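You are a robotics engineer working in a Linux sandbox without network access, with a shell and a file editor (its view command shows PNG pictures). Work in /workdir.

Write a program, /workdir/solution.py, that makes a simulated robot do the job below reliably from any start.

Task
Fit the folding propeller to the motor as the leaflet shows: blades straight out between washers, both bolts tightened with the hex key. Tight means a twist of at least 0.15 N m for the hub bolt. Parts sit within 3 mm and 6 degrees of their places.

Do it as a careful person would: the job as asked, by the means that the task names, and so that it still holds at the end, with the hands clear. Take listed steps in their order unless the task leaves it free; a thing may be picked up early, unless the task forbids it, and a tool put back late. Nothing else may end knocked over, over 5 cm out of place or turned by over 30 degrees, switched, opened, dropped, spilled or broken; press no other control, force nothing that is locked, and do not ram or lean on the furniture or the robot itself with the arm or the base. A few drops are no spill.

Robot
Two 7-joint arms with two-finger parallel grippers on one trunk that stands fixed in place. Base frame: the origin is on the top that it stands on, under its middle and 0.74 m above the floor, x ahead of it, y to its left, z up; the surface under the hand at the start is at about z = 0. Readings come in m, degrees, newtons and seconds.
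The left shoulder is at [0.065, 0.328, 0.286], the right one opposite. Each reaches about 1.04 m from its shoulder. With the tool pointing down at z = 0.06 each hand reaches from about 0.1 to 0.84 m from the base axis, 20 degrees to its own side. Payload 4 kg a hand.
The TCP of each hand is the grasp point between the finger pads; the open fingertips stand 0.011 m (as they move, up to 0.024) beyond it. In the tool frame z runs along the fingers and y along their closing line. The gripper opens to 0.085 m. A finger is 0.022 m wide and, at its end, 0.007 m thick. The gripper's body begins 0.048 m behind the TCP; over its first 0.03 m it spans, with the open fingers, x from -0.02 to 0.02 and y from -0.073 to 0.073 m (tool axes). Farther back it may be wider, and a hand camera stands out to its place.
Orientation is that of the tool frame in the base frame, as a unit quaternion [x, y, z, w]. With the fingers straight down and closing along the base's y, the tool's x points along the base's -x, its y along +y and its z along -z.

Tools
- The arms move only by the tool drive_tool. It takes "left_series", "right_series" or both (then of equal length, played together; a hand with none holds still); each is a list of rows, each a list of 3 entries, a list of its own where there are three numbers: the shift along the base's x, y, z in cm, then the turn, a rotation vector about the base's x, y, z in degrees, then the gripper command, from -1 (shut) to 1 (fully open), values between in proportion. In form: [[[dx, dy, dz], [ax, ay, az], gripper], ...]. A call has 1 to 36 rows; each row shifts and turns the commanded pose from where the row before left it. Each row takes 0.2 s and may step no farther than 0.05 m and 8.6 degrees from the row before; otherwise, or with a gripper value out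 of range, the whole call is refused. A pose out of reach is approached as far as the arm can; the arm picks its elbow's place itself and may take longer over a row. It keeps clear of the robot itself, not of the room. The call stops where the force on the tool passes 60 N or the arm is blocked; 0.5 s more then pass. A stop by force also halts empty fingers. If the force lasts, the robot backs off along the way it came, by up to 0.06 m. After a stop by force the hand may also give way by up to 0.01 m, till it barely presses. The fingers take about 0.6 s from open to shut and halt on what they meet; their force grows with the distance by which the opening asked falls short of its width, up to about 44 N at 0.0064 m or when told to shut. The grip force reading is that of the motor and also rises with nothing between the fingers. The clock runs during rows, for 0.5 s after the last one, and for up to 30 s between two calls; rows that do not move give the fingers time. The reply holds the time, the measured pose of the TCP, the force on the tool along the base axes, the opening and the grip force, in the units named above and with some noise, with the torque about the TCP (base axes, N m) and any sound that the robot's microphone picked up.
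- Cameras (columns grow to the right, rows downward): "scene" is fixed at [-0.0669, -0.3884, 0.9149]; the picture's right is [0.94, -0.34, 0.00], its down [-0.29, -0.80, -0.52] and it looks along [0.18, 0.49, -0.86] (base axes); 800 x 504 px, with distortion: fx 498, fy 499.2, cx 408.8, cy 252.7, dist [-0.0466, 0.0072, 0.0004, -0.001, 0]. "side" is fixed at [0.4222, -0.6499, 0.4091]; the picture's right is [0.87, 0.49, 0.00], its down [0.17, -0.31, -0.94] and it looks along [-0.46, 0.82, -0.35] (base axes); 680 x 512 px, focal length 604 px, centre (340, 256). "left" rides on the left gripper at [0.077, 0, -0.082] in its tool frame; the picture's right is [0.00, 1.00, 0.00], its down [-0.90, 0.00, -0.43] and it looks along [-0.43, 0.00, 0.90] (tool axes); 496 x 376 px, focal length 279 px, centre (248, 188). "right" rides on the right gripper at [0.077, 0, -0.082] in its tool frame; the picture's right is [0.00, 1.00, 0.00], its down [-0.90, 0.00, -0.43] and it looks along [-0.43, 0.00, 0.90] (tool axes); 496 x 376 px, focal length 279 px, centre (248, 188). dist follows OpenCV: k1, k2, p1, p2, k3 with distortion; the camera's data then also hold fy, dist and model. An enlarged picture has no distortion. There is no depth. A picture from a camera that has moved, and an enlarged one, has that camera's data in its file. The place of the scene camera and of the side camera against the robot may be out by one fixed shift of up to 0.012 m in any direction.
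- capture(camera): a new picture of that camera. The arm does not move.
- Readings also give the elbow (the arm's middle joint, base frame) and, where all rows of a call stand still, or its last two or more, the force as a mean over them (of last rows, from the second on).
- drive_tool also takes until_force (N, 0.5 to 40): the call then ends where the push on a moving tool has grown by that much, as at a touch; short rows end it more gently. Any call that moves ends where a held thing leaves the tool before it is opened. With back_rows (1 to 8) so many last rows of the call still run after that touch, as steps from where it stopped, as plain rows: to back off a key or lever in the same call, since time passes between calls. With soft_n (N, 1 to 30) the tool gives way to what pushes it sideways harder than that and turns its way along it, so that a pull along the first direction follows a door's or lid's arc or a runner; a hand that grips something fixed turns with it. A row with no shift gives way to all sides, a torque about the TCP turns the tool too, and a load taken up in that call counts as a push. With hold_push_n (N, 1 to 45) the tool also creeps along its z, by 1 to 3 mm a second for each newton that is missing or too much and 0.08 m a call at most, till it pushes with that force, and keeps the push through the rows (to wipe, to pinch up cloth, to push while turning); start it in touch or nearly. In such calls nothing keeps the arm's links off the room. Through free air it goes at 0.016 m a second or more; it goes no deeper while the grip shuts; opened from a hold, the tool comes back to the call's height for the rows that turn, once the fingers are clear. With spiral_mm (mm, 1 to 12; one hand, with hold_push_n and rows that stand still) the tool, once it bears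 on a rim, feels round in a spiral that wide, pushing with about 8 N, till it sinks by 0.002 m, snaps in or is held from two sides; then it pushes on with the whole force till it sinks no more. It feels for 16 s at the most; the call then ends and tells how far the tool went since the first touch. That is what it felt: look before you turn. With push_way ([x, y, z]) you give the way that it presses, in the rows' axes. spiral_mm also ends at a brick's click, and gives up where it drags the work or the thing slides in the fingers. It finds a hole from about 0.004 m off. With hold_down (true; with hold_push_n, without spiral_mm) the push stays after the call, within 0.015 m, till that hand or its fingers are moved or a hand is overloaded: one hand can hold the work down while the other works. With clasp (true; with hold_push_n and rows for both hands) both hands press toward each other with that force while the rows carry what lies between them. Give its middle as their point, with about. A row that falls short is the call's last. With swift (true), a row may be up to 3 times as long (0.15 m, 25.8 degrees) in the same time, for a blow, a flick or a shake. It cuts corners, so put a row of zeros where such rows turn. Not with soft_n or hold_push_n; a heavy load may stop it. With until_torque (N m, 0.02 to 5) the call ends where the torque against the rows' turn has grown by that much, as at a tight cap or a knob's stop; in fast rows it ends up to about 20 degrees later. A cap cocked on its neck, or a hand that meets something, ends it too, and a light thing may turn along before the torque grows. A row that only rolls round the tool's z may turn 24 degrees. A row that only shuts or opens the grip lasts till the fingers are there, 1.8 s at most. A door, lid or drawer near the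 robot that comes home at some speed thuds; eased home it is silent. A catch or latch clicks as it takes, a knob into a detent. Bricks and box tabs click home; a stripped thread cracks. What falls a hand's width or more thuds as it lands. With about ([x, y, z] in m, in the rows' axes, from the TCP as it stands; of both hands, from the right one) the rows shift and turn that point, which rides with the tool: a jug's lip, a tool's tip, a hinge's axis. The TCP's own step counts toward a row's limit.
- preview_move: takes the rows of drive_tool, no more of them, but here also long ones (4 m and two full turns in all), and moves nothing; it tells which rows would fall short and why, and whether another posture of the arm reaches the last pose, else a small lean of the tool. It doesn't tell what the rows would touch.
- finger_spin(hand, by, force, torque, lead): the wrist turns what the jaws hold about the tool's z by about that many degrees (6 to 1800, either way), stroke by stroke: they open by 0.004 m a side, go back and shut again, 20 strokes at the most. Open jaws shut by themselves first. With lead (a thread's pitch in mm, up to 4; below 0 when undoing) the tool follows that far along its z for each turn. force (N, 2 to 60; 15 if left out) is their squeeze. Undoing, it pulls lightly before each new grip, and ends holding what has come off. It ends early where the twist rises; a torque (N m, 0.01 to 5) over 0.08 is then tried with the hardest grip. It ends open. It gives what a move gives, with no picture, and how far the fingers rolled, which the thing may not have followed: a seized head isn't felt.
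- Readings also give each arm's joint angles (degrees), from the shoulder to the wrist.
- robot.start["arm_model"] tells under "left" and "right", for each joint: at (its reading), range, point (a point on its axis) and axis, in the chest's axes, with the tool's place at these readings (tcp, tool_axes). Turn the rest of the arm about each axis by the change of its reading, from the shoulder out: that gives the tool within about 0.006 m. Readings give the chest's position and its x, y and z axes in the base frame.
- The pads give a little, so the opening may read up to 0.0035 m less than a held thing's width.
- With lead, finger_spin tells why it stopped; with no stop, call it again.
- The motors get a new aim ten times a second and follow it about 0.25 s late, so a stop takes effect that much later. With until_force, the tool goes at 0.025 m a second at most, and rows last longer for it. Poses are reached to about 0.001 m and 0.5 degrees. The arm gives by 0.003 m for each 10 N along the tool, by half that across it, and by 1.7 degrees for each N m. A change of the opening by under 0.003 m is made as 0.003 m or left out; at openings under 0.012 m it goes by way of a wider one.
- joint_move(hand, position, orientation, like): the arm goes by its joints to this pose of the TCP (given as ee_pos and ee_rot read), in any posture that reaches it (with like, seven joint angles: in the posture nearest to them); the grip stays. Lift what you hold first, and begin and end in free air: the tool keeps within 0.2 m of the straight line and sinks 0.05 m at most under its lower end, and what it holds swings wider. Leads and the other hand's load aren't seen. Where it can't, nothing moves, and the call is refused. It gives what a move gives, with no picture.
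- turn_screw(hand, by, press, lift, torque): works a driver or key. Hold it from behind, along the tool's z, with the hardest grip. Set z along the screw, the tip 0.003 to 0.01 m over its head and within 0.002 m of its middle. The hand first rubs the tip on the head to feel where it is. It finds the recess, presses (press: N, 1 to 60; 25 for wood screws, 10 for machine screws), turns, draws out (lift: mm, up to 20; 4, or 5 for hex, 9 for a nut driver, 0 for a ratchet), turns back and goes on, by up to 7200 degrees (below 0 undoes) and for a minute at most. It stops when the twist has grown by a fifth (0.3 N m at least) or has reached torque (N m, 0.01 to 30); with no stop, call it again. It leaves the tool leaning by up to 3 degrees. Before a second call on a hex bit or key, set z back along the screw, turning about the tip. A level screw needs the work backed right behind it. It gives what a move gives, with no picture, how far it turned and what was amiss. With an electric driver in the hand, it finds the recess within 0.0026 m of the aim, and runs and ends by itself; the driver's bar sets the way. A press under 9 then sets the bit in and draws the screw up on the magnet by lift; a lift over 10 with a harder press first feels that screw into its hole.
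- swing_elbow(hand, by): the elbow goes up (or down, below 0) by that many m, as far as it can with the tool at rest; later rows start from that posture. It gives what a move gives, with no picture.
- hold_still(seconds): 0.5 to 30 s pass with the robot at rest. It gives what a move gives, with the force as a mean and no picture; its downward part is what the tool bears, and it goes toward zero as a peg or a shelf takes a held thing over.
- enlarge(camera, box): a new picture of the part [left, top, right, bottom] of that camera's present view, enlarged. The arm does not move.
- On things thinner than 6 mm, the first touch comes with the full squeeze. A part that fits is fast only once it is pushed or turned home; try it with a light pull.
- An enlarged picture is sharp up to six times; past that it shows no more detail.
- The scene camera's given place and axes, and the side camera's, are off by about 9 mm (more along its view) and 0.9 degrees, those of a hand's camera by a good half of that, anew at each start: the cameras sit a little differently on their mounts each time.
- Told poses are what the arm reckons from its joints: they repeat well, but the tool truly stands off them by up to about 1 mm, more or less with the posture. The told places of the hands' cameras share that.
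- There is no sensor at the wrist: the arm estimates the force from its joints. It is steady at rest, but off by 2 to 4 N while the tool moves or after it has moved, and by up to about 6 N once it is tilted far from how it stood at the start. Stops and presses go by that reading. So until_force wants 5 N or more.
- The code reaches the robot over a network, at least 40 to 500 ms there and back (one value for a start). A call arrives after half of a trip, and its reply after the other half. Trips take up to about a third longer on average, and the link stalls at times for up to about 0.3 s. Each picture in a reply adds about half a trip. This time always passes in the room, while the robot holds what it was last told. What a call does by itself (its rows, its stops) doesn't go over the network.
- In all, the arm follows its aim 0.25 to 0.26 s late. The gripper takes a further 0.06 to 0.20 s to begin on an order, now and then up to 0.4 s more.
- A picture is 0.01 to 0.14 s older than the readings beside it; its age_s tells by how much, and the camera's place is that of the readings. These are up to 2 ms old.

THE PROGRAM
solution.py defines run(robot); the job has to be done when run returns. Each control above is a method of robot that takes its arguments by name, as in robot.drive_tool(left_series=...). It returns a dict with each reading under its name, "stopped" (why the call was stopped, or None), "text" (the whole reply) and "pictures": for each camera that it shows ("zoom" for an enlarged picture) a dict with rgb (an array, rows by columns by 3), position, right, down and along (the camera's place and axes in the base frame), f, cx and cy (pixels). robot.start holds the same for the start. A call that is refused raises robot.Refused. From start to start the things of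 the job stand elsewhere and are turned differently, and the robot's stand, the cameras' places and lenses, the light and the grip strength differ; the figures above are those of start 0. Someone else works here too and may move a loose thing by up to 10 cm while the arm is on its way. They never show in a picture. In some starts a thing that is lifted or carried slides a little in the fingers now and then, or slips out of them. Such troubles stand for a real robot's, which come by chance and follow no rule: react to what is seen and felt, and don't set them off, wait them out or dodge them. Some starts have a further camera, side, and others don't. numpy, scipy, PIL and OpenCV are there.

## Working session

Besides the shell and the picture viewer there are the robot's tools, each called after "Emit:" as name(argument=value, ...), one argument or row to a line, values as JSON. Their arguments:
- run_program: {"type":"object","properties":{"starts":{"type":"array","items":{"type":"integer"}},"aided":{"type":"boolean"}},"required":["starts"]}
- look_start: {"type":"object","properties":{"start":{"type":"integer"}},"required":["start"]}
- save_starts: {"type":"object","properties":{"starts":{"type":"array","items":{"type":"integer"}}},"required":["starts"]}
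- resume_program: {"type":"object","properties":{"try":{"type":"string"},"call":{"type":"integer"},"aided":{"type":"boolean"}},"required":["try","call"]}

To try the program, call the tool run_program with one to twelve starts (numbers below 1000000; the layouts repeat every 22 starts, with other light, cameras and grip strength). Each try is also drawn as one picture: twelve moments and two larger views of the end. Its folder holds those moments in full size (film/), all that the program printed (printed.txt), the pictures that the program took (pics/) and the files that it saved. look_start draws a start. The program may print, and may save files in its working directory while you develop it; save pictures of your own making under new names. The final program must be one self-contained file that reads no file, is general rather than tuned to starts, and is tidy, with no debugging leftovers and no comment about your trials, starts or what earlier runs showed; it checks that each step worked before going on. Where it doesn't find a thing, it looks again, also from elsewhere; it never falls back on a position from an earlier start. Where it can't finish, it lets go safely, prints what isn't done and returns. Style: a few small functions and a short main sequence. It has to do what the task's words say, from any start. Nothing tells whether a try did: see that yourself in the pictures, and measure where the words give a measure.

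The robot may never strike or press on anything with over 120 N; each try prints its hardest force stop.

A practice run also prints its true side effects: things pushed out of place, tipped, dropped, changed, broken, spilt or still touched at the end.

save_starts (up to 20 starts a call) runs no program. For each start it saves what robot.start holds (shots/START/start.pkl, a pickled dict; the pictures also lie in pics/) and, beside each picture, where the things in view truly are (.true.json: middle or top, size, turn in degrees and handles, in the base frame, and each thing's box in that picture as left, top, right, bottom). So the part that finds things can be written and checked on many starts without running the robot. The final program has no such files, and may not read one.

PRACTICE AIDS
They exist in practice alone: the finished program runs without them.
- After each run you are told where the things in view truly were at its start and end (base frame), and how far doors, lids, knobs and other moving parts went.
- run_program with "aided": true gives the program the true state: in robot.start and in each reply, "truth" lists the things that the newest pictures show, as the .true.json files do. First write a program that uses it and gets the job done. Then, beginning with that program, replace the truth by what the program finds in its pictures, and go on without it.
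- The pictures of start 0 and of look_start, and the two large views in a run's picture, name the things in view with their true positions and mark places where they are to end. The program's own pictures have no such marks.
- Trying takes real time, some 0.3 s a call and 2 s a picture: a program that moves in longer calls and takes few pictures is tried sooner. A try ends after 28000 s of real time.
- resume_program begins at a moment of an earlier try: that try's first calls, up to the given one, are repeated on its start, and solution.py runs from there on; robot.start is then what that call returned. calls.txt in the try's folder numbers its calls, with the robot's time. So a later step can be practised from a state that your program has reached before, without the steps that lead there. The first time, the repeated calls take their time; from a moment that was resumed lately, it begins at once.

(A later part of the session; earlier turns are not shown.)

```bash
cd /workdir; ls; wc -l dev/src/*.py; ls runs/049_start7; grep -n -E "STEP|!!|Trying|moved" runs/049_start7/trace.txt | cut -c1-220 | tail -60
```

```text
dev
pics
runs
shots
solution.py
start0
  168 dev/src/a_geometry.py
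  155 dev/src/b_shapes.py
  178 dev/src/c_pictures.py
  208 dev/src/d_arms.py
  134 dev/src/e_room.py
  275 dev/src/f_planning.py
  204 dev/src/g_finding.py
  217 dev/src/h_handling.py
  137 dev/src/i_key.py
   73 dev/src/j_main.py
 1749 total
calls.txt
dbg
film
film.png
pics
printed.txt
solution.py
state_0.pkl
state_1.pkl
state_10.pkl
state_11.pkl
state_12.pkl
state_13.pkl
state_14.pkl
state_15.pkl
state_16.pkl
state_17.pkl
state_18.pkl
state_19.pkl
state_2.pkl
state_20.pkl
state_21.pkl
state_22.pkl
state_23.pkl
state_24.pkl
state_25.pkl
state_26.pkl
state_27.pkl
state_28.pkl
state_29.pkl
state_3.pkl
state_30.pkl
state_4.pkl
state_5.pkl
state_6.pkl
state_7.pkl
state_8.pkl
state_9.pkl
trace.txt
14:[38] STEP 0 fit a washer 1 t 104 cpu 13
20:[54] REFUSED joint_move it found no way there; nothing moved
26:[69] STEP 1 fit a washer 2 t 174 cpu 18
36:[90] STEP 2 fit a blade 3 t 219 cpu 19
47:[116] STEP 3 fit a blade 4 t 268 cpu 20
57:[140] STEP 4 fit a washer 5 t 321 cpu 23
67:[165] STEP 5 fit a washer 6 t 371 cpu 24
73:[179] REFUSED joint_move it found no way there; nothing moved
78:[190] STEP 6 fit a clamp plate 7 t 426 cpu 25
89:[208] STEP 7 fit a bolt 8 t 457 cpu 26
95:[219] REFUSED joint_move it found no way there; nothing moved
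96:[220] REFUSED joint_move it found no way there; nothing moved
101:[233] STEP 8 fit a bolt 9 t 506 cpu 29
109:[249] !! in travel : a bolt is lost
118:[254] STEP 9 fit a bolt 9 t 545 cpu 35
121:[258] !! in pick : the bolt has moved
122:[258] STEP 10 fit a bolt 9 t 562 cpu 37
125:[268] !! in pick : the bolt has moved
126:[268] STEP 11 fit a bolt 9 t 585 cpu 38
129:[282] !! in fit_part : a bolt is lost
136:[287] STEP 12 fit a bolt 9 t 628 cpu 47
139:[296] !! in pick : the bolt has moved
140:[296] STEP 13 fit a bolt 9 t 653 cpu 49
151:[328] STEP 14 fit a bolt 9 t 719 cpu 53
162:[353] STEP 15 tighten a bolt 10 t 769 cpu 54
165:[356] !! in pick : a hex key is lost
168:[360] STEP 16 put the key in its tube 10 t 792 cpu 59
178:[385] STEP 17 tighten a bolt 10 t 832 cpu 60
262:[545] !! in key_round : a bolt is lost
266:[549] STEP 18 fit a bolt 8 t 1083 cpu 66
271:[558] !! in pick : a bolt is lost
275:[563] STEP 19 fit a bolt 8 t 1116 cpu 67
280:[571] !! in pick : a bolt is lost
284:[575] STEP 20 fit a bolt 8 t 1135 cpu 67
289:[584] !! in pick : a bolt is lost
292:[589] STEP 21 fit a bolt 8 t 1166 cpu 68
297:[597] !! in pick : a bolt is lost
300:[601] STEP 22 fit a bolt 8 t 1185 cpu 68
305:[609] !! in pick : a bolt is lost
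309:[613] STEP 23 fit a bolt 8 t 1204 cpu 69
314:[622] !! in pick : a bolt is lost
318:[627] STEP 24 fit a bolt 8 t 1234 cpu 70
323:[635] !! in pick : a bolt is lost
327:[639] STEP 25 fit a bolt 8 t 1258 cpu 70
332:[647] !! in pick : a bolt is lost
335:[651] STEP 26 fit a bolt 8 t 1276 cpu 71
340:[660] !! in pick : a bolt is lost
343:[665] STEP 27 fit a bolt 8 t 1313 cpu 72
348:[673] !! in pick : a bolt is lost
352:[677] STEP 28 fit a bolt 8 t 1333 cpu 73
357:[686] !! in pick : a bolt is lost
360:[691] STEP 29 fit a bolt 8 t 1366 cpu 73
365:[699] !! in pick : a bolt is lost
368:[703] STEP 30 fit a bolt 8 t 1390 cpu 74
373:[712] !! in pick : a bolt is lost
```

```bash
cd /workdir; cat dev/src/j_main.py dev/src/h_handling.py
```

```text
# ---------------------------------------------------------------- main

Step = namedtuple("Step", "words work number shape base seat")
KEY_STEP = 10       # follows the nine parts


def stack():
    """The leaflet's parts in their order: each with the thing that it goes on, and its seat there."""
    z = BAR_TOP
    for shape, thick in ((WASHER, WASHER_THICK), (BLADE, ROOT_THICK), (WASHER, WASHER_THICK)):
        yield from ((shape, RIG, at(yaw=yaw) @ at(POST, 0, z)) for yaw in (0, 180))
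        z += thick
    yield PLATE, RIG, at(z=z)
    yield from ((BOLT, PLATE, hole) for hole in HOLES)


def open_steps(room):
    """What is still to do, in its order."""
    key = (KEY_STEP, KEY, TRAY, room.key_seat)
    steps = [Step(f"fit a {part[0].name}", fit_part, number, *part) for number, part in enumerate(stack(), 1)]
    steps = [step for step in [*steps, Step("put the key in its tube", fit_part, *key)]
             if all(thing.step != step.number for thing in room.things)]
    return steps + [Step("tighten a bolt", key_round, *key)] * (2 - sum(bolt.tight for bolt in room.every(BOLT)))


def work(room):
    """Takes step after step, tries again what fails, and searches for what gets lost on the way."""
    fewest = np.inf
    while steps := open_steps(room):
        room.setbacks, fewest = room.setbacks + 1 if len(steps) >= fewest else 0, min(fewest, len(steps))
        if room.setbacks > 15 or any(arm.part for arm in room.arms):
            raise Trouble(f"it does not work to {steps[0].words}")
        try:
            steps[0].work(room, steps[0])
        except Lost as lost:
            room.things.remove(lost.thing)
            search(room, lost.thing.shape, lost.thing.middle())
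        except Trouble as trouble:
            print(f"Trying again: {trouble}.")


def get_ready(room):
    for arm in room.arms:
        arm.rise_to(400)
    for arm in room.arms:
        arm.calibrate()
    survey(room)
    survey_tray(room)
    key = room.the(KEY)
    key.step, room.key_seat = KEY_STEP, at(z=TRAY_TOP, yaw=heading((inv(room.the(TRAY).pose) @ key.pose)[:, 0]))


def clear_away(room):
    """Lowers whatever is still in a hand till it rests, lets go, and parks the arms."""
    for arm in room.arms:
        if arm.part:
            height, arm.part = arm.tool[2, 3], None
            arm.move(at(z=-height) @ arm.tool, stride=20, until_force=7)
            arm.jaws(arm.gap + 12)
            arm.rise_to(height)
    for arm in room.arms:
        if arm.busy:
            travel(room, arm, PARKED)


def run(robot):
    room = Room(robot)
    try:
        get_ready(room)
        work(room)
    except Trouble as trouble:
        print(f"Stopped: {trouble}. Not done: {', '.join(step.words for step in open_steps(room))}.")
    clear_away(room)
# ---------------------------------------------------------------- handling

PECKS = [(0, 0)] * 2 + [tuple(p[:2]) for r in (1, 2, 3) for p in circle(0.9 * r, 0, corners=6 * r)]


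def close_up(arm, thing):
    """An enlarged picture of a thing, or of a blade's root."""
    points = thing.shape.points
    return arm.zoom(put(thing.pose, points[points[:, 0] < 70]), 20 if thing.shape is BOLT else 13)


def look_again(room, arm, thing):
    """Measures a thing anew from close by."""
    arm.jaws(LOOKING)
    shape, view, others = thing.shape, close_up(arm, thing), room.solids(but=thing)
    if shape in (WASHER, BOLT) and slant(thing.pose) > 3:
        (sure, T), least = stray_fit(view, shape, view.project(thing.middle()), others), 0.4
    else:
        hidden = [solid for solid in others if solid[:, 2].max() > thing.middle()[2]]
        T, sure, _ = match(view, shape, [thing.pose], 8, doubt_in(shape, thing.pose), hidden)
        least = 0.75 if shape is BOLT else 0.6
    if sure < least:
        raise Lost(thing)
    thing.pose = T


def feel_down(arm, depth):
    """Lowers the hand till it, or what it holds, touches. Tells whether it did within the depth."""
    return bool(arm.move(at(z=-depth) @ arm.aim, stride=1.5, until_force=7))


def pick(room, thing, stop):
    """Takes a part up. Gives the stop at which it can be put back."""
    arm, grip = stop.arm, stop.grasp
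    arm.jaws(LOOKING)
    travel(room, arm, stop.posture)
    look_again(room, arm, thing)
    change = min((step_between(stop.pose, thing.pose @ at(yaw=spin)) for spin in thing.shape.spins), key=lambda s: norm(s[3:]))
    if norm(change[:3]) > 9 or norm(change[3:]) > 12:
        raise Trouble(f"the {thing.shape.name} has moved")
    thing.pose = nudged(stop.pose, change)
    tool = thing.pose @ inv(grip.in_hand)
    arm.jaws(grip.opening)
    try:
        arm.move(at(z=14) @ tool)
        touched = feel_down(arm, 14 + grip.delve)
        if touched and arm.tool[2, 3] > tool[2, 3] + 2.5:
            raise Trouble(f"the fingers met something above the {thing.shape.name}")
        if touched and thing.shape is WASHER:
            arm.move(at(z=-1.5) @ arm.tool)         # or the fingertips would ride up over it
        arm.jaws(0)
        if abs(arm.gap + 1 - grip.width) > 4:
            arm.jaws(grip.opening)
            raise Lost(thing)
        arm.part, arm.in_hand, arm.least_gap, thing.step = thing, inv(arm.tool) @ thing.pose, arm.gap - 4, None
        return stop._replace(pose=at(z=grip.drop) @ arm.held)
    finally:
        arm.move(at(z=RISE) @ tool)


def marks_of(base):
    return put(base.pose, np.vstack([loop for loop, _ in MARKS[base.shape].rims]))


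def base_at(room, T):
    """The thing that has a seat at the pose T, or None for a plain place."""
    bases = [plate for plate in room.every(PLATE) if plate.step] + [room.the(RIG), room.the(TRAY)]
    return next((base for base in bases if norm(marks_of(base)[:, :2] - T[:2, 3], axis=1).min() < 25), None)


def seat_on(base, T):
    """The pose T in the frame of a base, centred on the hole or post that it is meant for."""
    seat = inv(base.pose) @ T
    for centre in (loop.mean(0)[:2] for loop, _ in MARKS[base.shape].rims):
        if norm(centre - seat[:2, 3]) < 8:
            seat[:2, 3] = centre
    return seat


def vantage(room, arm, marks, T):
    """A pose near T for the held part, at which the camera sees the marks past it."""
    space, view, part = Space(room, arm, without=arm.part), arm.wide_view, arm.part

    def sight(S):
        tool = S @ inv(arm.in_hand)
        view.camera = tool @ arm.mount
        solids = [put(tool, solid) for solid in finger_solids(arm.gap)] + part.shape.placed(S) + room.solids(but=part)
        return min(view.shows(marks + (0, 0, 0.5), view.cover(solids, 1)).mean(), 0.45) - distance(S, T) / 400

    poses = [T] + [at(*shift) @ T for radius in (20, 40, 60) for shift in circle(radius, 0, corners=12)]
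    return next(S for S in sorted(poses, key=sight, reverse=True)
                if S is T or space.on_the_way(arm.chain.polished(arm.joints[None], S @ inv(arm.in_hand))) > 3)


def check_hold(arm):
    """Measures how the part sits in the fingers.

    The key's dark tip hardly shows in one picture, so it takes the mean of several, which blurs the ground behind it.
    """
    shape, views = arm.part.shape, [close_up(arm, arm.part)]
    for _ in range(3 if shape is KEY else 0):
        arm.bring(arm.aim @ arm.in_hand @ at(-4))
        views.append(close_up(arm, arm.part))
    views[-1].smooth = np.mean([view.smooth for view in views], 0)
    pads = arm.tool @ at(z=15)
    droops, lean = range(-15, 16, 3) if shape is KEY else [0], 0.3 if shape is BOLT else 3
    guesses = [pads @ pose(turn=(0, droop, 0)) @ inv(pads) @ arm.held for droop in droops]
    fit = match(views[-1], shape, guesses, 8, (3, 3, 1 if shape is KEY else 0.1, lean, lean, 0.01 if shape.spins is ROUND else 2))
    if fit.quality > 0.5:
        arm.in_hand = inv(arm.tool) @ fit.pose


def line_up(room, arm, base, seat):
    """Measures the held part and the base that has its seat. Gives the height at which it is clear of the base."""
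    goal, marks = base.pose @ seat, marks_of(base)
    marks = marks[norm(marks[:, :2] - goal[:2, 3], axis=1) < (70 if base.shape is not TRAY else 10)]
    clear = max(marks[:, 2].max() - goal[2, 3], 0) + 4
    arm.bring(vantage(room, arm, marks, at(z=clear + 4) @ goal))
    view = arm.zoom(marks.mean(0), np.ptp(marks[:, :2], axis=0).max() / 2 + 18)
    fit = match(view, MARKS[base.shape], [base.pose], 6, (4, 4, 0.05, 0.01, 0.01, 0.5), room.solids(but=base))
    if fit.quality > 0.6:
        base.pose = fit.pose
    check_hold(arm)
    return clear


def lower_onto(room, arm, goal):
    """Lowers the held part to its goal, feeling round for the seat where it catches. Gives the goal as found."""
    base = base_at(room, goal)
    if not base:
        arm.bring(at(z=14) @ goal)
        feel_down(arm, 15)
        return goal
    seat = seat_on(base, goal)
    for attempt, peck in enumerate(PECKS):
        if attempt in (0, 1, 8, 20):
            clear = line_up(room, arm, base, seat)
        above = at(*peck, clear) @ base.pose @ seat
        arm.bring(above)
        feel_down(arm, clear + 1)
        if arm.held[2, 3] < goal[2, 3] + max(1.8, 0.4 * (clear - 4)):
            return base.pose @ seat
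        arm.bring(above)
    raise Trouble(f"the {arm.part.shape.name} does not go onto its seat")


def set_down(room, stop):
    arm, part = stop.arm, stop.arm.part
    travel(room, arm, stop.posture)
    height, goal = arm.tool[2, 3], stop.pose
    try:
        with suppress(Lost):        # it may have dropped into its seat
            goal = lower_onto(room, arm, goal)
        part.pose, arm.part = at(z=-stop.grasp.drop) @ goal, None
        arm.jaws(stop.grasp.opening)
    finally:
        arm.rise_to(height)
    look_again(room, arm, part)


def carry(room, thing, move):
    """Takes a part from one stop to another. If it can't be set down there, it goes back."""
    back = pick(room, thing, move.first)
    try:
        set_down(room, move.second)
    except Trouble:
        if back.arm.part:
            set_down(room, back)
        raise


def drag(room, thing):
    """Presses the shut fingertips on a part that can't be grasped where it is, and draws it into the open."""
    arm, posture, tool, shift = plan_drag(room, thing)
    arm.jaws(0)
    travel(room, arm, posture)
    try:
        arm.move(at(z=10) @ tool)
        feel_down(arm, 22)
        arm.move(at(z=-1.5) @ arm.tool)
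        arm.move(at(*shift) @ arm.aim, stride=5, until_force=20)
    finally:
        arm.rise_to(tool[2, 3] + RISE)
    thing.pose = at(*shift) @ thing.pose
    raise Lost(thing)


def upright_places(room, thing, goal):
    """Where a fallen bolt or key can be stood up, to be taken anew from above."""
    if thing.shape is KEY:
        return [goal @ at(yaw=yaw) for yaw in range(0, 180, 30)]
    sleeves = [room.the(TRAY).pose @ T for T in SLEEVES]
    return [T for T in sleeves if all(distance(T, bolt.pose) > 5 for bolt in room.every(BOLT))]


def check_seat(room, thing, step):
    """Marks a part as fitted if it was last seen in the step's seat."""
    goal = room.the(step.base).pose @ step.seat
    turn = min(norm(step_between(goal, thing.pose @ at(yaw=spin))[3:]) for spin in thing.shape.spins)
    if distance(goal, thing.pose) < (4 if thing.shape is KEY else 2.5) and turn < {BLADE: 1.5, PLATE: 3}.get(thing.shape, 10):
        thing.step = step.number


def fit_part(room, step):
    """Moves a loose part to its seat, or a step toward it."""
    goal = room.the(step.base).pose @ step.seat
    loose = sorted((thing for thing in room.every(step.shape) if not thing.step),
                   key=lambda thing: distance(thing.pose, goal) + 30 * slant(thing.pose))
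    for thing in loose:
        if move := plan_move(room, thing, upright_places(room, thing, goal) if thing.is_fallen() else [goal]):
            carry(room, thing, move)
            return check_seat(room, thing, step)
    if step.shape in LYING and not loose[-1].is_fallen():
        raise Trouble(f"neither arm can bring a {step.shape.name} to its place")
    return drag(room, loose[-1])
```

```bash
cd /workdir; cat dev/src/a_geometry.py dev/src/b_shapes.py dev/src/c_pictures.py
```

```text
"""Fits the folding propeller to the motor and tightens both bolts with the hex key.

Lengths are in mm and angles in degrees. A pose is a 4 x 4 matrix in the base frame.
The sections: geometry, shapes, pictures, arms, room, planning, finding, handling, key work, main.
"""
from collections import namedtuple
from contextlib import suppress
from functools import cached_property
from itertools import accumulate, islice, product

import cv2
import numpy as np
from numpy.linalg import inv, norm
from scipy.spatial import ConvexHull
from scipy.spatial.distance import cdist
from scipy.spatial.transform import Rotation

DICE = np.random.default_rng(1)


class Trouble(Exception):
    """A step did not work."""


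class Lost(Trouble):
    """A thing is not where it was taken to be."""

    def __init__(self, thing):
        super().__init__(f"a {thing.shape.name} is lost")
        self.thing = thing


# ---------------------------------------------------------------- geometry

def pose(place=(0, 0, 0), turn=(0, 0, 0)):
    T = np.eye(4)
    T[:3, :3] = Rotation.from_rotvec(turn, degrees=True).as_matrix()
    T[:3, 3] = place
    return T


def at(x=0.0, y=0.0, z=0.0, yaw=0.0):
    c, s = np.cos(np.radians(yaw)), np.sin(np.radians(yaw))
    return np.array([[c, -s, 0, x], [s, c, 0, y], [0, 0, 1, z], [0, 0, 0, 1.0]])


def put(T, points):
    return np.asarray(points, float) @ T[:3, :3].T + T[:3, 3]


def nudged(T, step):
    """T shifted by step[:3] and turned about its own origin by step[3:], in the base axes."""
    N = pose(turn=step[3:]) @ T
    N[:3, 3] = T[:3, 3] + step[:3]
    return N


def step_between(A, B):
    """The step that nudges pose A into pose B."""
    turn = Rotation.from_matrix(B[:3, :3] @ A[:3, :3].T).as_rotvec(degrees=True)
    return np.r_[B[:3, 3] - A[:3, 3], turn]


def distance(A, B):
    return norm(A[:3, 3] - B[:3, 3])


def heading(vector):
    return np.degrees(np.arctan2(vector[1], vector[0]))


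def slant(T):
    """How far the pose's z axis is from straight up."""
    return np.degrees(np.arccos(np.clip(T[2, 2], -1, 1)))


def pointing_down(tilt):
    """The tool turned fingers down, the camera on the -x side and raised by the tilt."""
    return pose(turn=(0, 180 + tilt, 0))


def rotations(axis, angles):
    """Rotation matrices about one axis, for many angles."""
    x, y, z = axis
    K, a = np.array([[0, -z, y], [z, 0, -x], [-y, x, 0]]), np.radians(angles)[:, None, None]
    return np.eye(3) + np.sin(a) * K + (1 - np.cos(a)) * (K @ K)


def circle(radius, z, x=0.0, y=0.0, corners=32):
    a = np.linspace(0, 2 * np.pi, corners, endpoint=False)
    return np.c_[x + radius * np.cos(a), y + radius * np.sin(a), np.full(corners, float(z))]


def oval(z):
    """The outline that the hub's bar and the clamp plate share."""
    rim = circle(17, z, corners=36) @ at(yaw=5)[:3, :3].T
    rim[:, 0] += POST * np.sign(rim[:, 0])
    return rim


def prism(rim, bottom):
    return np.vstack([rim, rim * (1, 1, 0) + (0, 0, bottom)])


def rod(radius, bottom, top, x=0.0, y=0.0):
    return prism(circle(radius, top, x, y), bottom)


def block(xs, ys, zs):
    return np.array(list(product(xs, ys, zs)), float)


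def rounded(solid, radius):
    """A solid grown by a radius on all sides."""
    ways = np.array([way for way in product((-1, 0, 1), repeat=3) if any(way)])
    return (solid[:, None] + radius * ways / norm(ways, axis=1)[:, None]).reshape(-1, 3)


def skin(solid, spacing):
    """Points all over the surface of a convex solid."""
    points = []
    for a, b, c in solid[ConvexHull(solid).simplices]:
        t = np.linspace(0, 1, int(2 * max(norm(b - a), norm(c - a), norm(c - b)) / spacing) + 2)
        u, v = (w.reshape(-1, 1) for w in np.meshgrid(t, t))
        points.append((a + u * (b - a) + v * (c - a))[(u + v)[:, 0] <= 1.0001])
    points = np.vstack(points)
    return points[np.unique(np.round(points / spacing), axis=0, return_index=True)[1]]


def bounds(solids, rounding=0.0):
    """Rows of middle, half size and corner radius of the box round each solid."""
    return np.array([[*(s.max(0) + s.min(0)) / 2, *np.ptp(s, axis=0) / 2, rounding] for s in solids])


def box_distance(points, boxes):
    """For each point, how far it is from the nearest of the boxes."""
    out = np.maximum(np.abs(points[:, None] - boxes[:, :3]) - boxes[:, 3:6], 0)
    return (np.sqrt((out * out).sum(2)) - boxes[:, 6]).min(1)


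def heights(solids, project, size):
    """A map of the top heights of the solids, where project gives the pixels of their points."""
    image = np.zeros(size[::-1], np.float32)
    for solid in sorted(solids, key=lambda s: s[:, 2].max()):
        outline = cv2.convexHull(project(solid).clip(-9999, 9999).astype(np.int32))
        cv2.fillConvexPoly(image, outline, max(solid[:, 2].max(), 0.1))
    return image


def rested(points, solids):
    """The motion that lifts a thing with these points from the bare table onto the solids that stand there."""
    foot = points.mean(0) * (1, 1, 0)
    relief = cv2.erode(heights(solids, lambda p: (p - foot)[:, :2] + 200, (400, 400)), None)
    x, y, _ = (points - foot).T
    under = relief[(y + 200).astype(int).clip(0, 399), (x + 200).astype(int).clip(0, 399)]
    if np.ptp(under) == 0:
        return at(z=under[0])
    facets = ConvexHull(np.vstack([np.c_[x, y, under], (0, 0, -9)])).equations
    *normal, offset = max(facets[facets[:, 2] > 0.1], key=lambda facet: facet[3] / facet[2])
    return pose(foot - (0, 0, offset / normal[2]), np.degrees(np.cross((0, 0, 1), normal))) @ at(*-foot)


def beads(a, b, radius):
    """A row of balls (x, y, z, radius) from a to b."""
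    count = int(norm(np.subtract(b, a)) / (0.45 * radius)) + 2
    return np.c_[np.linspace(a, b, count), np.full(count, float(radius))]


# ---------------------------------------------------------------- shapes

POST = 27.0         # from the motor's axis to each post
REST = 177.0        # from the motor's axis to each blade rest
BAR_TOP, POST_TOP, RIG_TOP = 52.0, 70.3, 9.0
TRAY_TOP, SLEEVE_TOP, TUBE_TOP = 5.0, 12.5, 45.0
WASHER_THICK, ROOT_THICK, PLATE_THICK = 2.5, 10.0, 8.0
SHANK, BOLT_LONG, PITCH = 12.0, 20.0, 1.25
KEY_LONG = 122.0
PEGS = [at(x, y, 15.0) for x in (-103, -150) for y in (-25, 25)]     # in the tray's frame
SLEEVES = [at(-60, y, TRAY_TOP) for y in (-25, 25)]
HOLES = [at(x, 0, 1) for x in (POST, -POST)]                         # in the clamp plate's frame


class Shape:
    """A rigid thing, as convex solids, and the edges and colours by which a picture shows it.

    rims: closed edges, each with 1 if it is brighter inside, -1 if darker, 0 if either.
    outlined: the solids whose silhouette counts as an edge too, each with the same kind of number.
    paint: pairs of a colour and points that show it. A search begins from the first colour.
    spins: the turns about z that leave the thing looking the same.
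    """

    def __init__(self, name, solids=(), rims=(), outlined=(), paint=(), spins=(0,), spacing=3.0):
        self.name, self.solids, self.rims, self.outlined = name, solids, rims, outlined
        self.paint, self.spins = paint, spins
        self.boxes = bounds(solids) if solids else None
        self.points = np.vstack([skin(s, spacing) for s in solids]) if solids else None

    def placed(self, T):
        return [put(T, s) for s in self.solids]


def blade_solids():
    """The root ring, then the airfoil between stations of x, half chord, half thickness, twist and height."""
    stations = [(13, 10.7, 3, 0, 6), (35, 12.1, 2.7, 7, 6), (60, 20, 2.5, 17, 6.3), (90, 22, 2.2, 15, 6),
                (130, 20, 1.9, 11, 5.3), (170, 16.6, 1.5, 8, 4.6), (207, 12.2, 1.2, 4, 4.2),
                (227.5, 8, 1, 3, 4), (234.5, 3.3, 0.8, 3, 4)]
    cuts = [put(pose((x, 0, z), (twist, 0, 0)), circle(1, 0, corners=12)[:, ::-1] * (0, chord, thick))
            for x, chord, thick, twist, z in stations]
    return [rod(16, 0, ROOT_THICK)] + [np.vstack(pair) for pair in zip(cuts, cuts[1:])]


def rig_solids():
    """The base plate, the motor with its bar and posts, and the blade rests with their lips."""
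    motor = [block((-199.5, 199.5), (-51.7, 51.7), (RIG_TOP - 1, RIG_TOP)), rod(46, RIG_TOP, 42),
             block((-8, 8), (-54, 54), (RIG_TOP, 30))]
    bar = [prism(oval(BAR_TOP), 42)] + [rod(6.5, BAR_TOP, POST_TOP, x) for x in (-POST, POST)]
    rests = [block((x - 8, x + 8), (-26, 26), (RIG_TOP, 54)) for x in (-REST, REST)]
    lips = [block((x - 8, x + 8), (y - 2, y + 2), (54, 60)) for x in (-REST, REST) for y in (-24, 24)]
    return motor + bar + rests + lips


def tray_solids():
    """The base plate, the key's tube, the washers' pegs and the bolts' sleeves."""
    pegs = [rod(6.5, TRAY_TOP, 18, *T[:2, 3]) for T in PEGS]
    sleeves = [rod(6.5, TRAY_TOP, SLEEVE_TOP, *T[:2, 3]) for T in SLEEVES]
    return [block((-180, 30), (-51.8, 51.8), (TRAY_TOP - 1, TRAY_TOP)), rod(6.5, TRAY_TOP, TUBE_TOP)] + pegs + sleeves


def frame(xs, ys, z):
    return block(xs, ys, (z,))[[0, 1, 3, 2]]


def leaflet_face(heights, ys):
    return np.array([(0.7 * z, y, z) for z in heights for y in ys], float)


ROUND = tuple(range(0, 360, 15))
BOLT_SOLIDS = [rod(6.5, SHANK, BOLT_LONG), np.vstack([rod(3.7, 1.8, SHANK), circle(2.2, 0)])]
KEY_SOLIDS = [rounded(block((-35, 35), (-4, 4), (KEY_LONG - 13, KEY_LONG - 5)), 5), prism(circle(3.46, KEY_LONG - 18, corners=6), 0)]
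ALONG = np.linspace(-1, 1, 9)
BOLT_LYING = pose((-BOLT_LONG / 2, 0, 6.5), (0, 90, 0))             # on its side, the head toward +x
KEY_LYING = pose((-85, 0, 3.0), (0, 87, 0)) @ at(yaw=90)            # the same, with the handle flat

WASHER = Shape("washer", [rod(15, 0, WASHER_THICK)], spins=ROUND,
               rims=[(circle(15, WASHER_THICK), 1), (circle(7, WASHER_THICK), -1)],
               paint=[("light", circle(11, WASHER_THICK)), ("shade", circle(18, 0))])
BLADE = Shape("blade", blade_solids(), outlined=[(solid, 0) for solid in blade_solids()[1:]], spacing=4,
              rims=[(circle(6.9, ROOT_THICK), 0), (circle(16, ROOT_THICK), 0)],
              paint=[("orange", block((209, 216, 223), (-4, 4), (5,))), ("dark", circle(11, ROOT_THICK, corners=8)),
                     ("dark", block(120 + 75 * ALONG, (-9, 0, 9), (6,)))])
PLATE = Shape("clamp plate", [prism(oval(PLATE_THICK), 0)], spins=(0, 180),
              rims=[(oval(PLATE_THICK), 0)] + [(circle(4.3, PLATE_THICK, x), 0) for x in (-POST, POST)],
              paint=[("red", block(34 * ALONG, (-10, 10), (PLATE_THICK,))), ("red", block((-39, 39), (-3, 3), (PLATE_THICK,)))])
BOLT = Shape("bolt", BOLT_SOLIDS, outlined=[(solid, 1) for solid in BOLT_SOLIDS], spins=ROUND, spacing=2,
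             rims=[(circle(6.45, BOLT_LONG), 0)],
             paint=[("light", np.vstack([block((0,), (-4, 0, 4), (14, 16, 18)), block((0,), (-2, 0, 2), (3, 6, 9))])),
                    ("shade", np.vstack([block((0,), (-8.5, 8.5), (13, 16, 19)), block((0,), (-6, 6), (3, 6, 9))]))])
KEY = Shape("hex key", KEY_SOLIDS, outlined=list(zip(KEY_SOLIDS, (0, -1))), spins=(0, 180),
            paint=[("blue", block(35 * ALONG, (-4, 4), (KEY_LONG - 3,)))])
RIG = Shape("motor", rig_solids(), spacing=4,
            rims=[(frame((-199.5, 199.5), (-51.7, 51.7), RIG_TOP), 0), (oval(BAR_TOP), 1)],
            paint=[("yellow", block((x - 4, x + 4), 20 * ALONG, (54,))) for x in (-REST, REST)])
TRAY = Shape("tray", tray_solids(), rims=[(frame((-180, 30), (-51.8, 51.8), TRAY_TOP), 0)],
             paint=[("blue", block((-3, 3), (-3, 3), (TRAY_TOP + KEY_LONG - 3,))),
                    ("grey", block(-95 + 75 * ALONG, (-44, 0, 44), (TRAY_TOP,))),
                    ("green", block(-95 + 75 * ALONG, (-58, 58), (0,))),
                    ("grey", block((-176,), 8 * ALONG, (TRAY_TOP,))), ("green", block((-186,), 8 * ALONG, (0,)))])
LEAFLET = Shape("leaflet", [np.vstack([leaflet_face((0, 265), (-210, 210)), block((185,), (-210, 210), (0,))])], spacing=20,
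                paint=[("grey", leaflet_face((3, 10, 25, 50), np.linspace(-206, 206, 22))),
                       ("grey", leaflet_face((4, 10, 20, 40, 70, 100), (-206, -190, 190, 206))),
                       ("green", block((-4, -12, -30), np.linspace(-206, 206, 22), (0,))),
                       ("green", block((-2, 3), (-260, -230, -214, 214, 230, 260), (0,)))])

HEAD = Shape("bolt head", rims=[(circle(6.4, 0), 1)])
FALLEN_KEY = Shape("fallen key", KEY.placed(KEY_LYING), outlined=list(zip(KEY.placed(KEY_LYING), (0, -1))),
                   paint=[("blue", put(KEY_LYING, block(35 * ALONG, (6,), (KEY_LONG - 13, KEY_LONG - 5)))),
                          ("dark", put(KEY_LYING, block((0,), (0,), 50 + 45 * ALONG)))])

LYING = {BOLT: BOLT_LYING, KEY: KEY_LYING}      # things that are used upright
COUNT = {RIG: 1, TRAY: 1, KEY: 1, LEAFLET: 1, BLADE: 2, PLATE: 1, WASHER: 4, BOLT: 2}
MARKS = {       # what shows, from close by, where the seats on a thing are
    PLATE: PLATE,
    RIG: Shape("posts", rims=[(circle(4.7, POST_TOP, x), -1) for x in (-POST, POST)]),
    TRAY: Shape("bores", rims=[(circle(3.7, SLEEVE_TOP, *T[:2, 3]), -1) for T in SLEEVES] + [(circle(4.1, TUBE_TOP), -1)])}


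def finger_reach(gap):
    """How far the fingertips stand beyond the TCP."""
    return np.interp(gap, (0, 21, 30, 42.4, 64.5, 85.3), (24, 24, 23.5, 22.3, 18, 11))


def finger_solids(gap):
    """Pads, finger backs and lower links, in the tool's frame."""
    g, tip = gap / 2, finger_reach(gap)
    sizes = [(11, 6.5, 38, 0), (8, 13, 45, 6), (14, 31, 62, 39)]
    return [block((-x, x), (side * g, side * (g + thick)), (tip - back, tip - front))
            for x, thick, back, front in sizes for side in (-1, 1)]


def hand_boxes(gap):
    """The whole hand up to the wrist, in the tool's frame."""
    tip, wide = finger_reach(gap), 61 + 0.14 * gap
    waist = (gap / 2 + 31 + wide) / 2
    body = [block((-19, 19), (-waist, waist), (tip - 76, tip - 60)), block((-8, 8), (-wide, wide), (-92, tip - 74)),
            block((-19, 19), (-42, 42), (-100, -48)), block((-53, -30), (-16, 16), (-120, -81)),
            block((37, 97), (-14, 14), (-118, -82)), block((30, 79), (-44, 44), (-168, -134))]
    tubes = [(0, 0, -195, 0, 0, 65, 38), (0, 0, -295, 0, 0, 15, 46)]
    return np.vstack([bounds(finger_solids(gap) + body), tubes])


def pad_marks(gap):
    """The light flanks of both pads, as the hand's camera sees them."""
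    tip = finger_reach(gap) - 3.8
    flanks = [block((11,), (s * (gap / 2 + 1.37), s * (gap / 2 + 6.38)), (tip - 33.8, tip)) for s in (-1, 1)]
    return Shape("fingers", rims=[(flank[[0, 1, 3, 2]], 0) for flank in flanks])


MAST = np.vstack([beads((0, 0, -10), (0, 0, 15), 50), beads((0, 0, 50), (0, 0, 80), 42),
                  beads((-110, -18, 100), (55, -18, 100), 15), beads((-110, 18, 100), (55, 18, 100), 15),
                  beads((-10, 0, 110), (-170, 0, 730), 23), beads((-170, 0, 730), (-170, 0, 850), 25),
                  beads((-130, -60, 880), (-130, 60, 880), 90)])


# ---------------------------------------------------------------- pictures

Fit = namedtuple("Fit", "pose quality seen")    # quality: share of the edges in view that were found
HUES = {"red": (-14, 10, 0.55), "orange": (11, 33, 0.5), "yellow": (37, 60, 0.5), "green": (100, 160, 0.17),
        "blue": (205, 235, 0.45)}       # from, to, least saturation


class View:
    """One picture with the pose of its camera (x right, y down, z along the view)."""

    def __init__(self, picture, camera):
        self.rgb, self.camera = np.asarray(picture["rgb"]), camera
        self.focal, self.centre = picture["f"], np.array([picture["cx"], picture["cy"]]) - 0.5
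        self.size = np.array(self.rgb.shape[1::-1])
        self.smooth = cv2.GaussianBlur(np.sqrt(self.rgb.astype(np.float32) * 255), (0, 0), 0.9)
        self.hand = []      # solids of the robot that stand in the way

    @cached_property
    def colours(self):
        """For each colour, the pixels that show it."""
        hue, strength, value = cv2.split(cv2.cvtColor(cv2.blur(self.rgb, (2, 2)) / np.float32(255), cv2.COLOR_RGB2HSV))
        found = {name: ((hue - low) % 360 < high - low) & (strength > least) for name, (low, high, least) in HUES.items()}
        dark = value < 0.75 * np.median(value[found["green"]] if found["green"].any() else value)
        found.update(dark=dark & (strength < 0.25) & ~found["green"], grey=~dark & (strength < 0.17))
        return {name: pixels.astype(np.float32) for name, pixels in found.items()}

    def project(self, points):
        p = (points - self.camera[:3, 3]) @ self.camera[:3, :3]
        return p[..., :2] / np.maximum(p[..., 2:], 5) * self.focal + self.centre

    def ground(self, pixel, z):
        """The point at height z that a pixel shows."""
        ray = self.camera[:3, :3] @ np.r_[(pixel - self.centre) / self.focal, 1]
        return self.camera[:3, 3] + ray * (z - self.camera[2, 3]) / ray[2]

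    def scale(self, point):
        """Pixels for each mm at a point."""
        return self.focal / max(5, (point - self.camera[:3, 3]) @ self.camera[:3, 2])

    def sample(self, image, pixels):
        pixels = pixels.astype(np.float32)
        return cv2.remap(image, pixels[..., 0], pixels[..., 1], cv2.INTER_LINEAR, borderMode=cv2.BORDER_REPLICATE)

    def brightness(self, points):
        return self.sample(self.smooth, self.project(points)[None])[0].mean(1)

    def cover(self, solids, rim=3):
        """For each pixel, the top height of the solids that it shows, with a rim round them."""
        return cv2.dilate(heights(solids, self.project, self.size), np.ones((2 * rim + 1,) * 2, np.uint8))

    def shows(self, points, mask):
        """Which points are in the picture and not under something in the mask."""
        pixels = self.project(points)
        inside = ((pixels > 3) & (pixels < self.size - 4)).all(-1)
        column, row = np.moveaxis(np.where(inside[..., None], pixels, 0).astype(int), -1, 0)
        return inside & (mask[row, column] <= np.maximum(points[..., 2], 0))


def along_loop(view, T, loop, polarity):
    """Rows of point, outward direction in the picture and polarity, every few pixels round a loop."""
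    pixels = view.project(put(T, loop)).clip(-3000, 3000)
    sides = np.roll(pixels, -1, 0) - pixels
    lengths = norm(sides, axis=1) + 1e-9
    ends = np.cumsum(lengths)
    marks = np.arange(0.5, ends[-1], np.clip(ends[-1] / 60, 2, 5))
    i = np.searchsorted(ends, marks)
    share = 1 - (ends[i] - marks) / lengths[i]
    points = loop[i] + share[:, None] * (np.roll(loop, -1, 0)[i] - loop[i])
    way = np.sign(np.sum(pixels[:, 0] * sides[:, 1] - pixels[:, 1] * sides[:, 0]))
    return np.c_[points, way * sides[i, ::-1] * (1, -1) / lengths[i, None], np.full(len(i), polarity)]


def model_edges(view, shape, T, mask):
    """The edges of a shape at pose T that the view should show."""
    facing = not shape.solids or T[:3, 2] @ (view.camera[:3, 3] - T[:3, 3]) > 0.25 * distance(view.camera, T)
    rows = [along_loop(view, T, loop, polarity) for loop, polarity in shape.rims if facing]
    hulls = [view.project(put(T, solid)).astype(np.float32) for solid, _ in shape.outlined]
    whole = view.cover(shape.placed(T), 0) if hulls else None
    for (solid, polarity), pixels in zip(shape.outlined, hulls):
        edge = along_loop(view, T, solid[cv2.convexHull(pixels, returnPoints=False)[:, 0]], polarity)
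        if len(edge):
            beyond = view.project(put(T, edge[:, :3])) + 3 * edge[:, 3:5]
            rows.append(edge[view.sample(whole, beyond[None])[0] == 0])
    rows = np.vstack(rows + [np.zeros((0, 6))])
    return rows[view.shows(put(T, rows[:, :3]), mask)]


def contrast(change, polarity):
    """Edge strength from the colour change outward, counting only the right sense."""
    return norm(change, axis=-1) * (polarity * change.sum(-1) <= 0)


def nearest_edges(view, pixels, rows, span):
    """For each model point, the offset to the likeliest edge within span pixels, and its strength."""
    steps = np.arange(-span - 1.5, span + 1.6, 0.5)
    profile = view.sample(view.smooth, pixels[:, None] + steps[:, None] * rows[:, None, 3:5])
    power = contrast(profile[:, 4:] - profile[:, :-4], rows[:, 5:]) / 2
    left, middle, right, steps = power[:, :-2], power[:, 1:-1], power[:, 2:], steps[3:-3]
    peak = (middle >= left) & (middle > right)
    best = np.argmax(peak * np.sqrt(middle) * np.exp(-0.5 * (steps / span) ** 2), 1)
    a, b, c, is_peak = (v[np.arange(len(best)), best] for v in (left, middle, right, peak))
    return steps[best] + 0.25 * (a - c) / np.minimum(a - 2 * b + c, -1e-6), b * is_peak


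def slide(view, shape, T, mask, reach):
    """Slides a shape over the picture by up to reach mm. Gives its best score and pose."""
    rows = model_edges(view, shape, T, mask)
    if len(rows) < 12:
        return 0.0, T
    rows = rows[::len(rows) // 90 + 1]
    middle = put(T, rows[:, :3]).mean(0)
    span = reach * view.scale(middle)
    stride = max(1.0, span / 16)
    steps = np.arange(-int(span / stride), int(span / stride) + 1) * stride
    shifts = np.array(list(product(steps, steps)))
    pixels, across = view.project(put(T, rows[:, :3])) + shifts[:, None], rows[:, 3:5] * max(1.2, 0.75 * stride)
    change = view.sample(view.smooth, pixels + across) - view.sample(view.smooth, pixels - across)
    power = contrast(change, rows[:, 5])
    scores = (power / (power + 25)).mean(1) * (1 - 0.15 * (norm(shifts, axis=1) / max(span, 1)) ** 2)
    best = np.argmax(scores)
    ray = middle - view.camera[:3, 3]
    sideways = view.camera[:3, :2] @ shifts[best] / view.scale(middle)
    if ray[2] < -0.5 * norm(ray):
        sideways -= ray * sideways[2] / ray[2]
    return scores[best], at(*sideways) @ T


def refine(view, shape, T, mask, doubt, spans=(6, 3, 2)):
    """Pulls a pose onto the picture's edges. doubt: its uncertainty, as a step of six numbers."""
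    step, stiffness = np.zeros(6), np.diag(1 / np.square(doubt))
    for span in (*spans, None):
        rows = model_edges(view, shape, nudged(T, step), mask)
        if len(rows) < 12:
            return Fit(T, 0.0, len(rows))

        def offsets(s):
            return (view.project(put(nudged(T, s), rows[:, :3])) * rows[:, 3:5]).sum(1)

        found, power = nearest_edges(view, view.project(put(nudged(T, step), rows[:, :3])), rows, span or 3)
        if span is None:
            near = abs(found) < np.clip(0.3 * view.scale(T[:3, 3]), 1.3, 2.5)
            return Fit(nudged(T, step), np.mean(near & (power > 2.5)), len(rows))
        wanted = offsets(step) + found
        for _ in range(5):
            error = offsets(step) - wanted
            slope = np.stack([(offsets(step + d) - wanted - error) / 0.01 for d in 0.01 * np.eye(6)], 1)
            weight = power / (power + 6) / (1 + (error / (0.25 * span)) ** 2) * min(1, 60 / len(rows)) * 2
            step = step - np.linalg.solve(slope.T * weight @ slope + stiffness,
                                          slope.T * weight @ error + stiffness @ step)


def match(view, shape, guesses, reach, doubt, hidden=()):
    """The best fit of a shape within reach mm of any of the guessed poses."""
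    mask = view.cover([*view.hand, *hidden])
    trials = sorted((slide(view, shape, T, mask, reach) for T in guesses), key=lambda trial: -trial[0])
    return max((refine(view, shape, T, mask, doubt) for _, T in trials[:3]), key=lambda fit: fit.quality)


def agreement(views, shape, poses):
    """For each of many poses, how well the colours in the views agree with the shape's paint."""
    shares, masks = [], [view.cover(view.hand, 5) for view in views]
    for colour, marks in shape.paint:
        points = marks @ poses[:, :3, :3].transpose(0, 2, 1) + poses[:, None, :3, 3]
        seen = np.array([view.shows(points, mask) for view, mask in zip(views, masks)])
        right = np.array([view.sample(view.colours[colour], view.project(points)) for view in views])
        shares.append((seen * right).sum((0, 2)) / np.maximum(seen.sum((0, 2)), 0.5 * len(marks)))
    return np.mean(shares, 0)


def best_painted(views, shape, poses, spread):
    """The pose near any of the given ones that agrees best with the colours, after its agreement."""
    for scale in spread * np.array([1, 0.5, 0.25, 0.1]):
        best = np.array(poses)[np.argsort(agreement(views, shape, np.array(poses)))[-20:]]
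        poses = [T @ at(*DICE.normal(0, scale, 4) * (1, 1, 0, 0.3)) for T in best for _ in range(20)] + list(best)
    scores = agreement(views, shape, np.array(poses))
    return scores.max(), poses[np.argmax(scores)]
```

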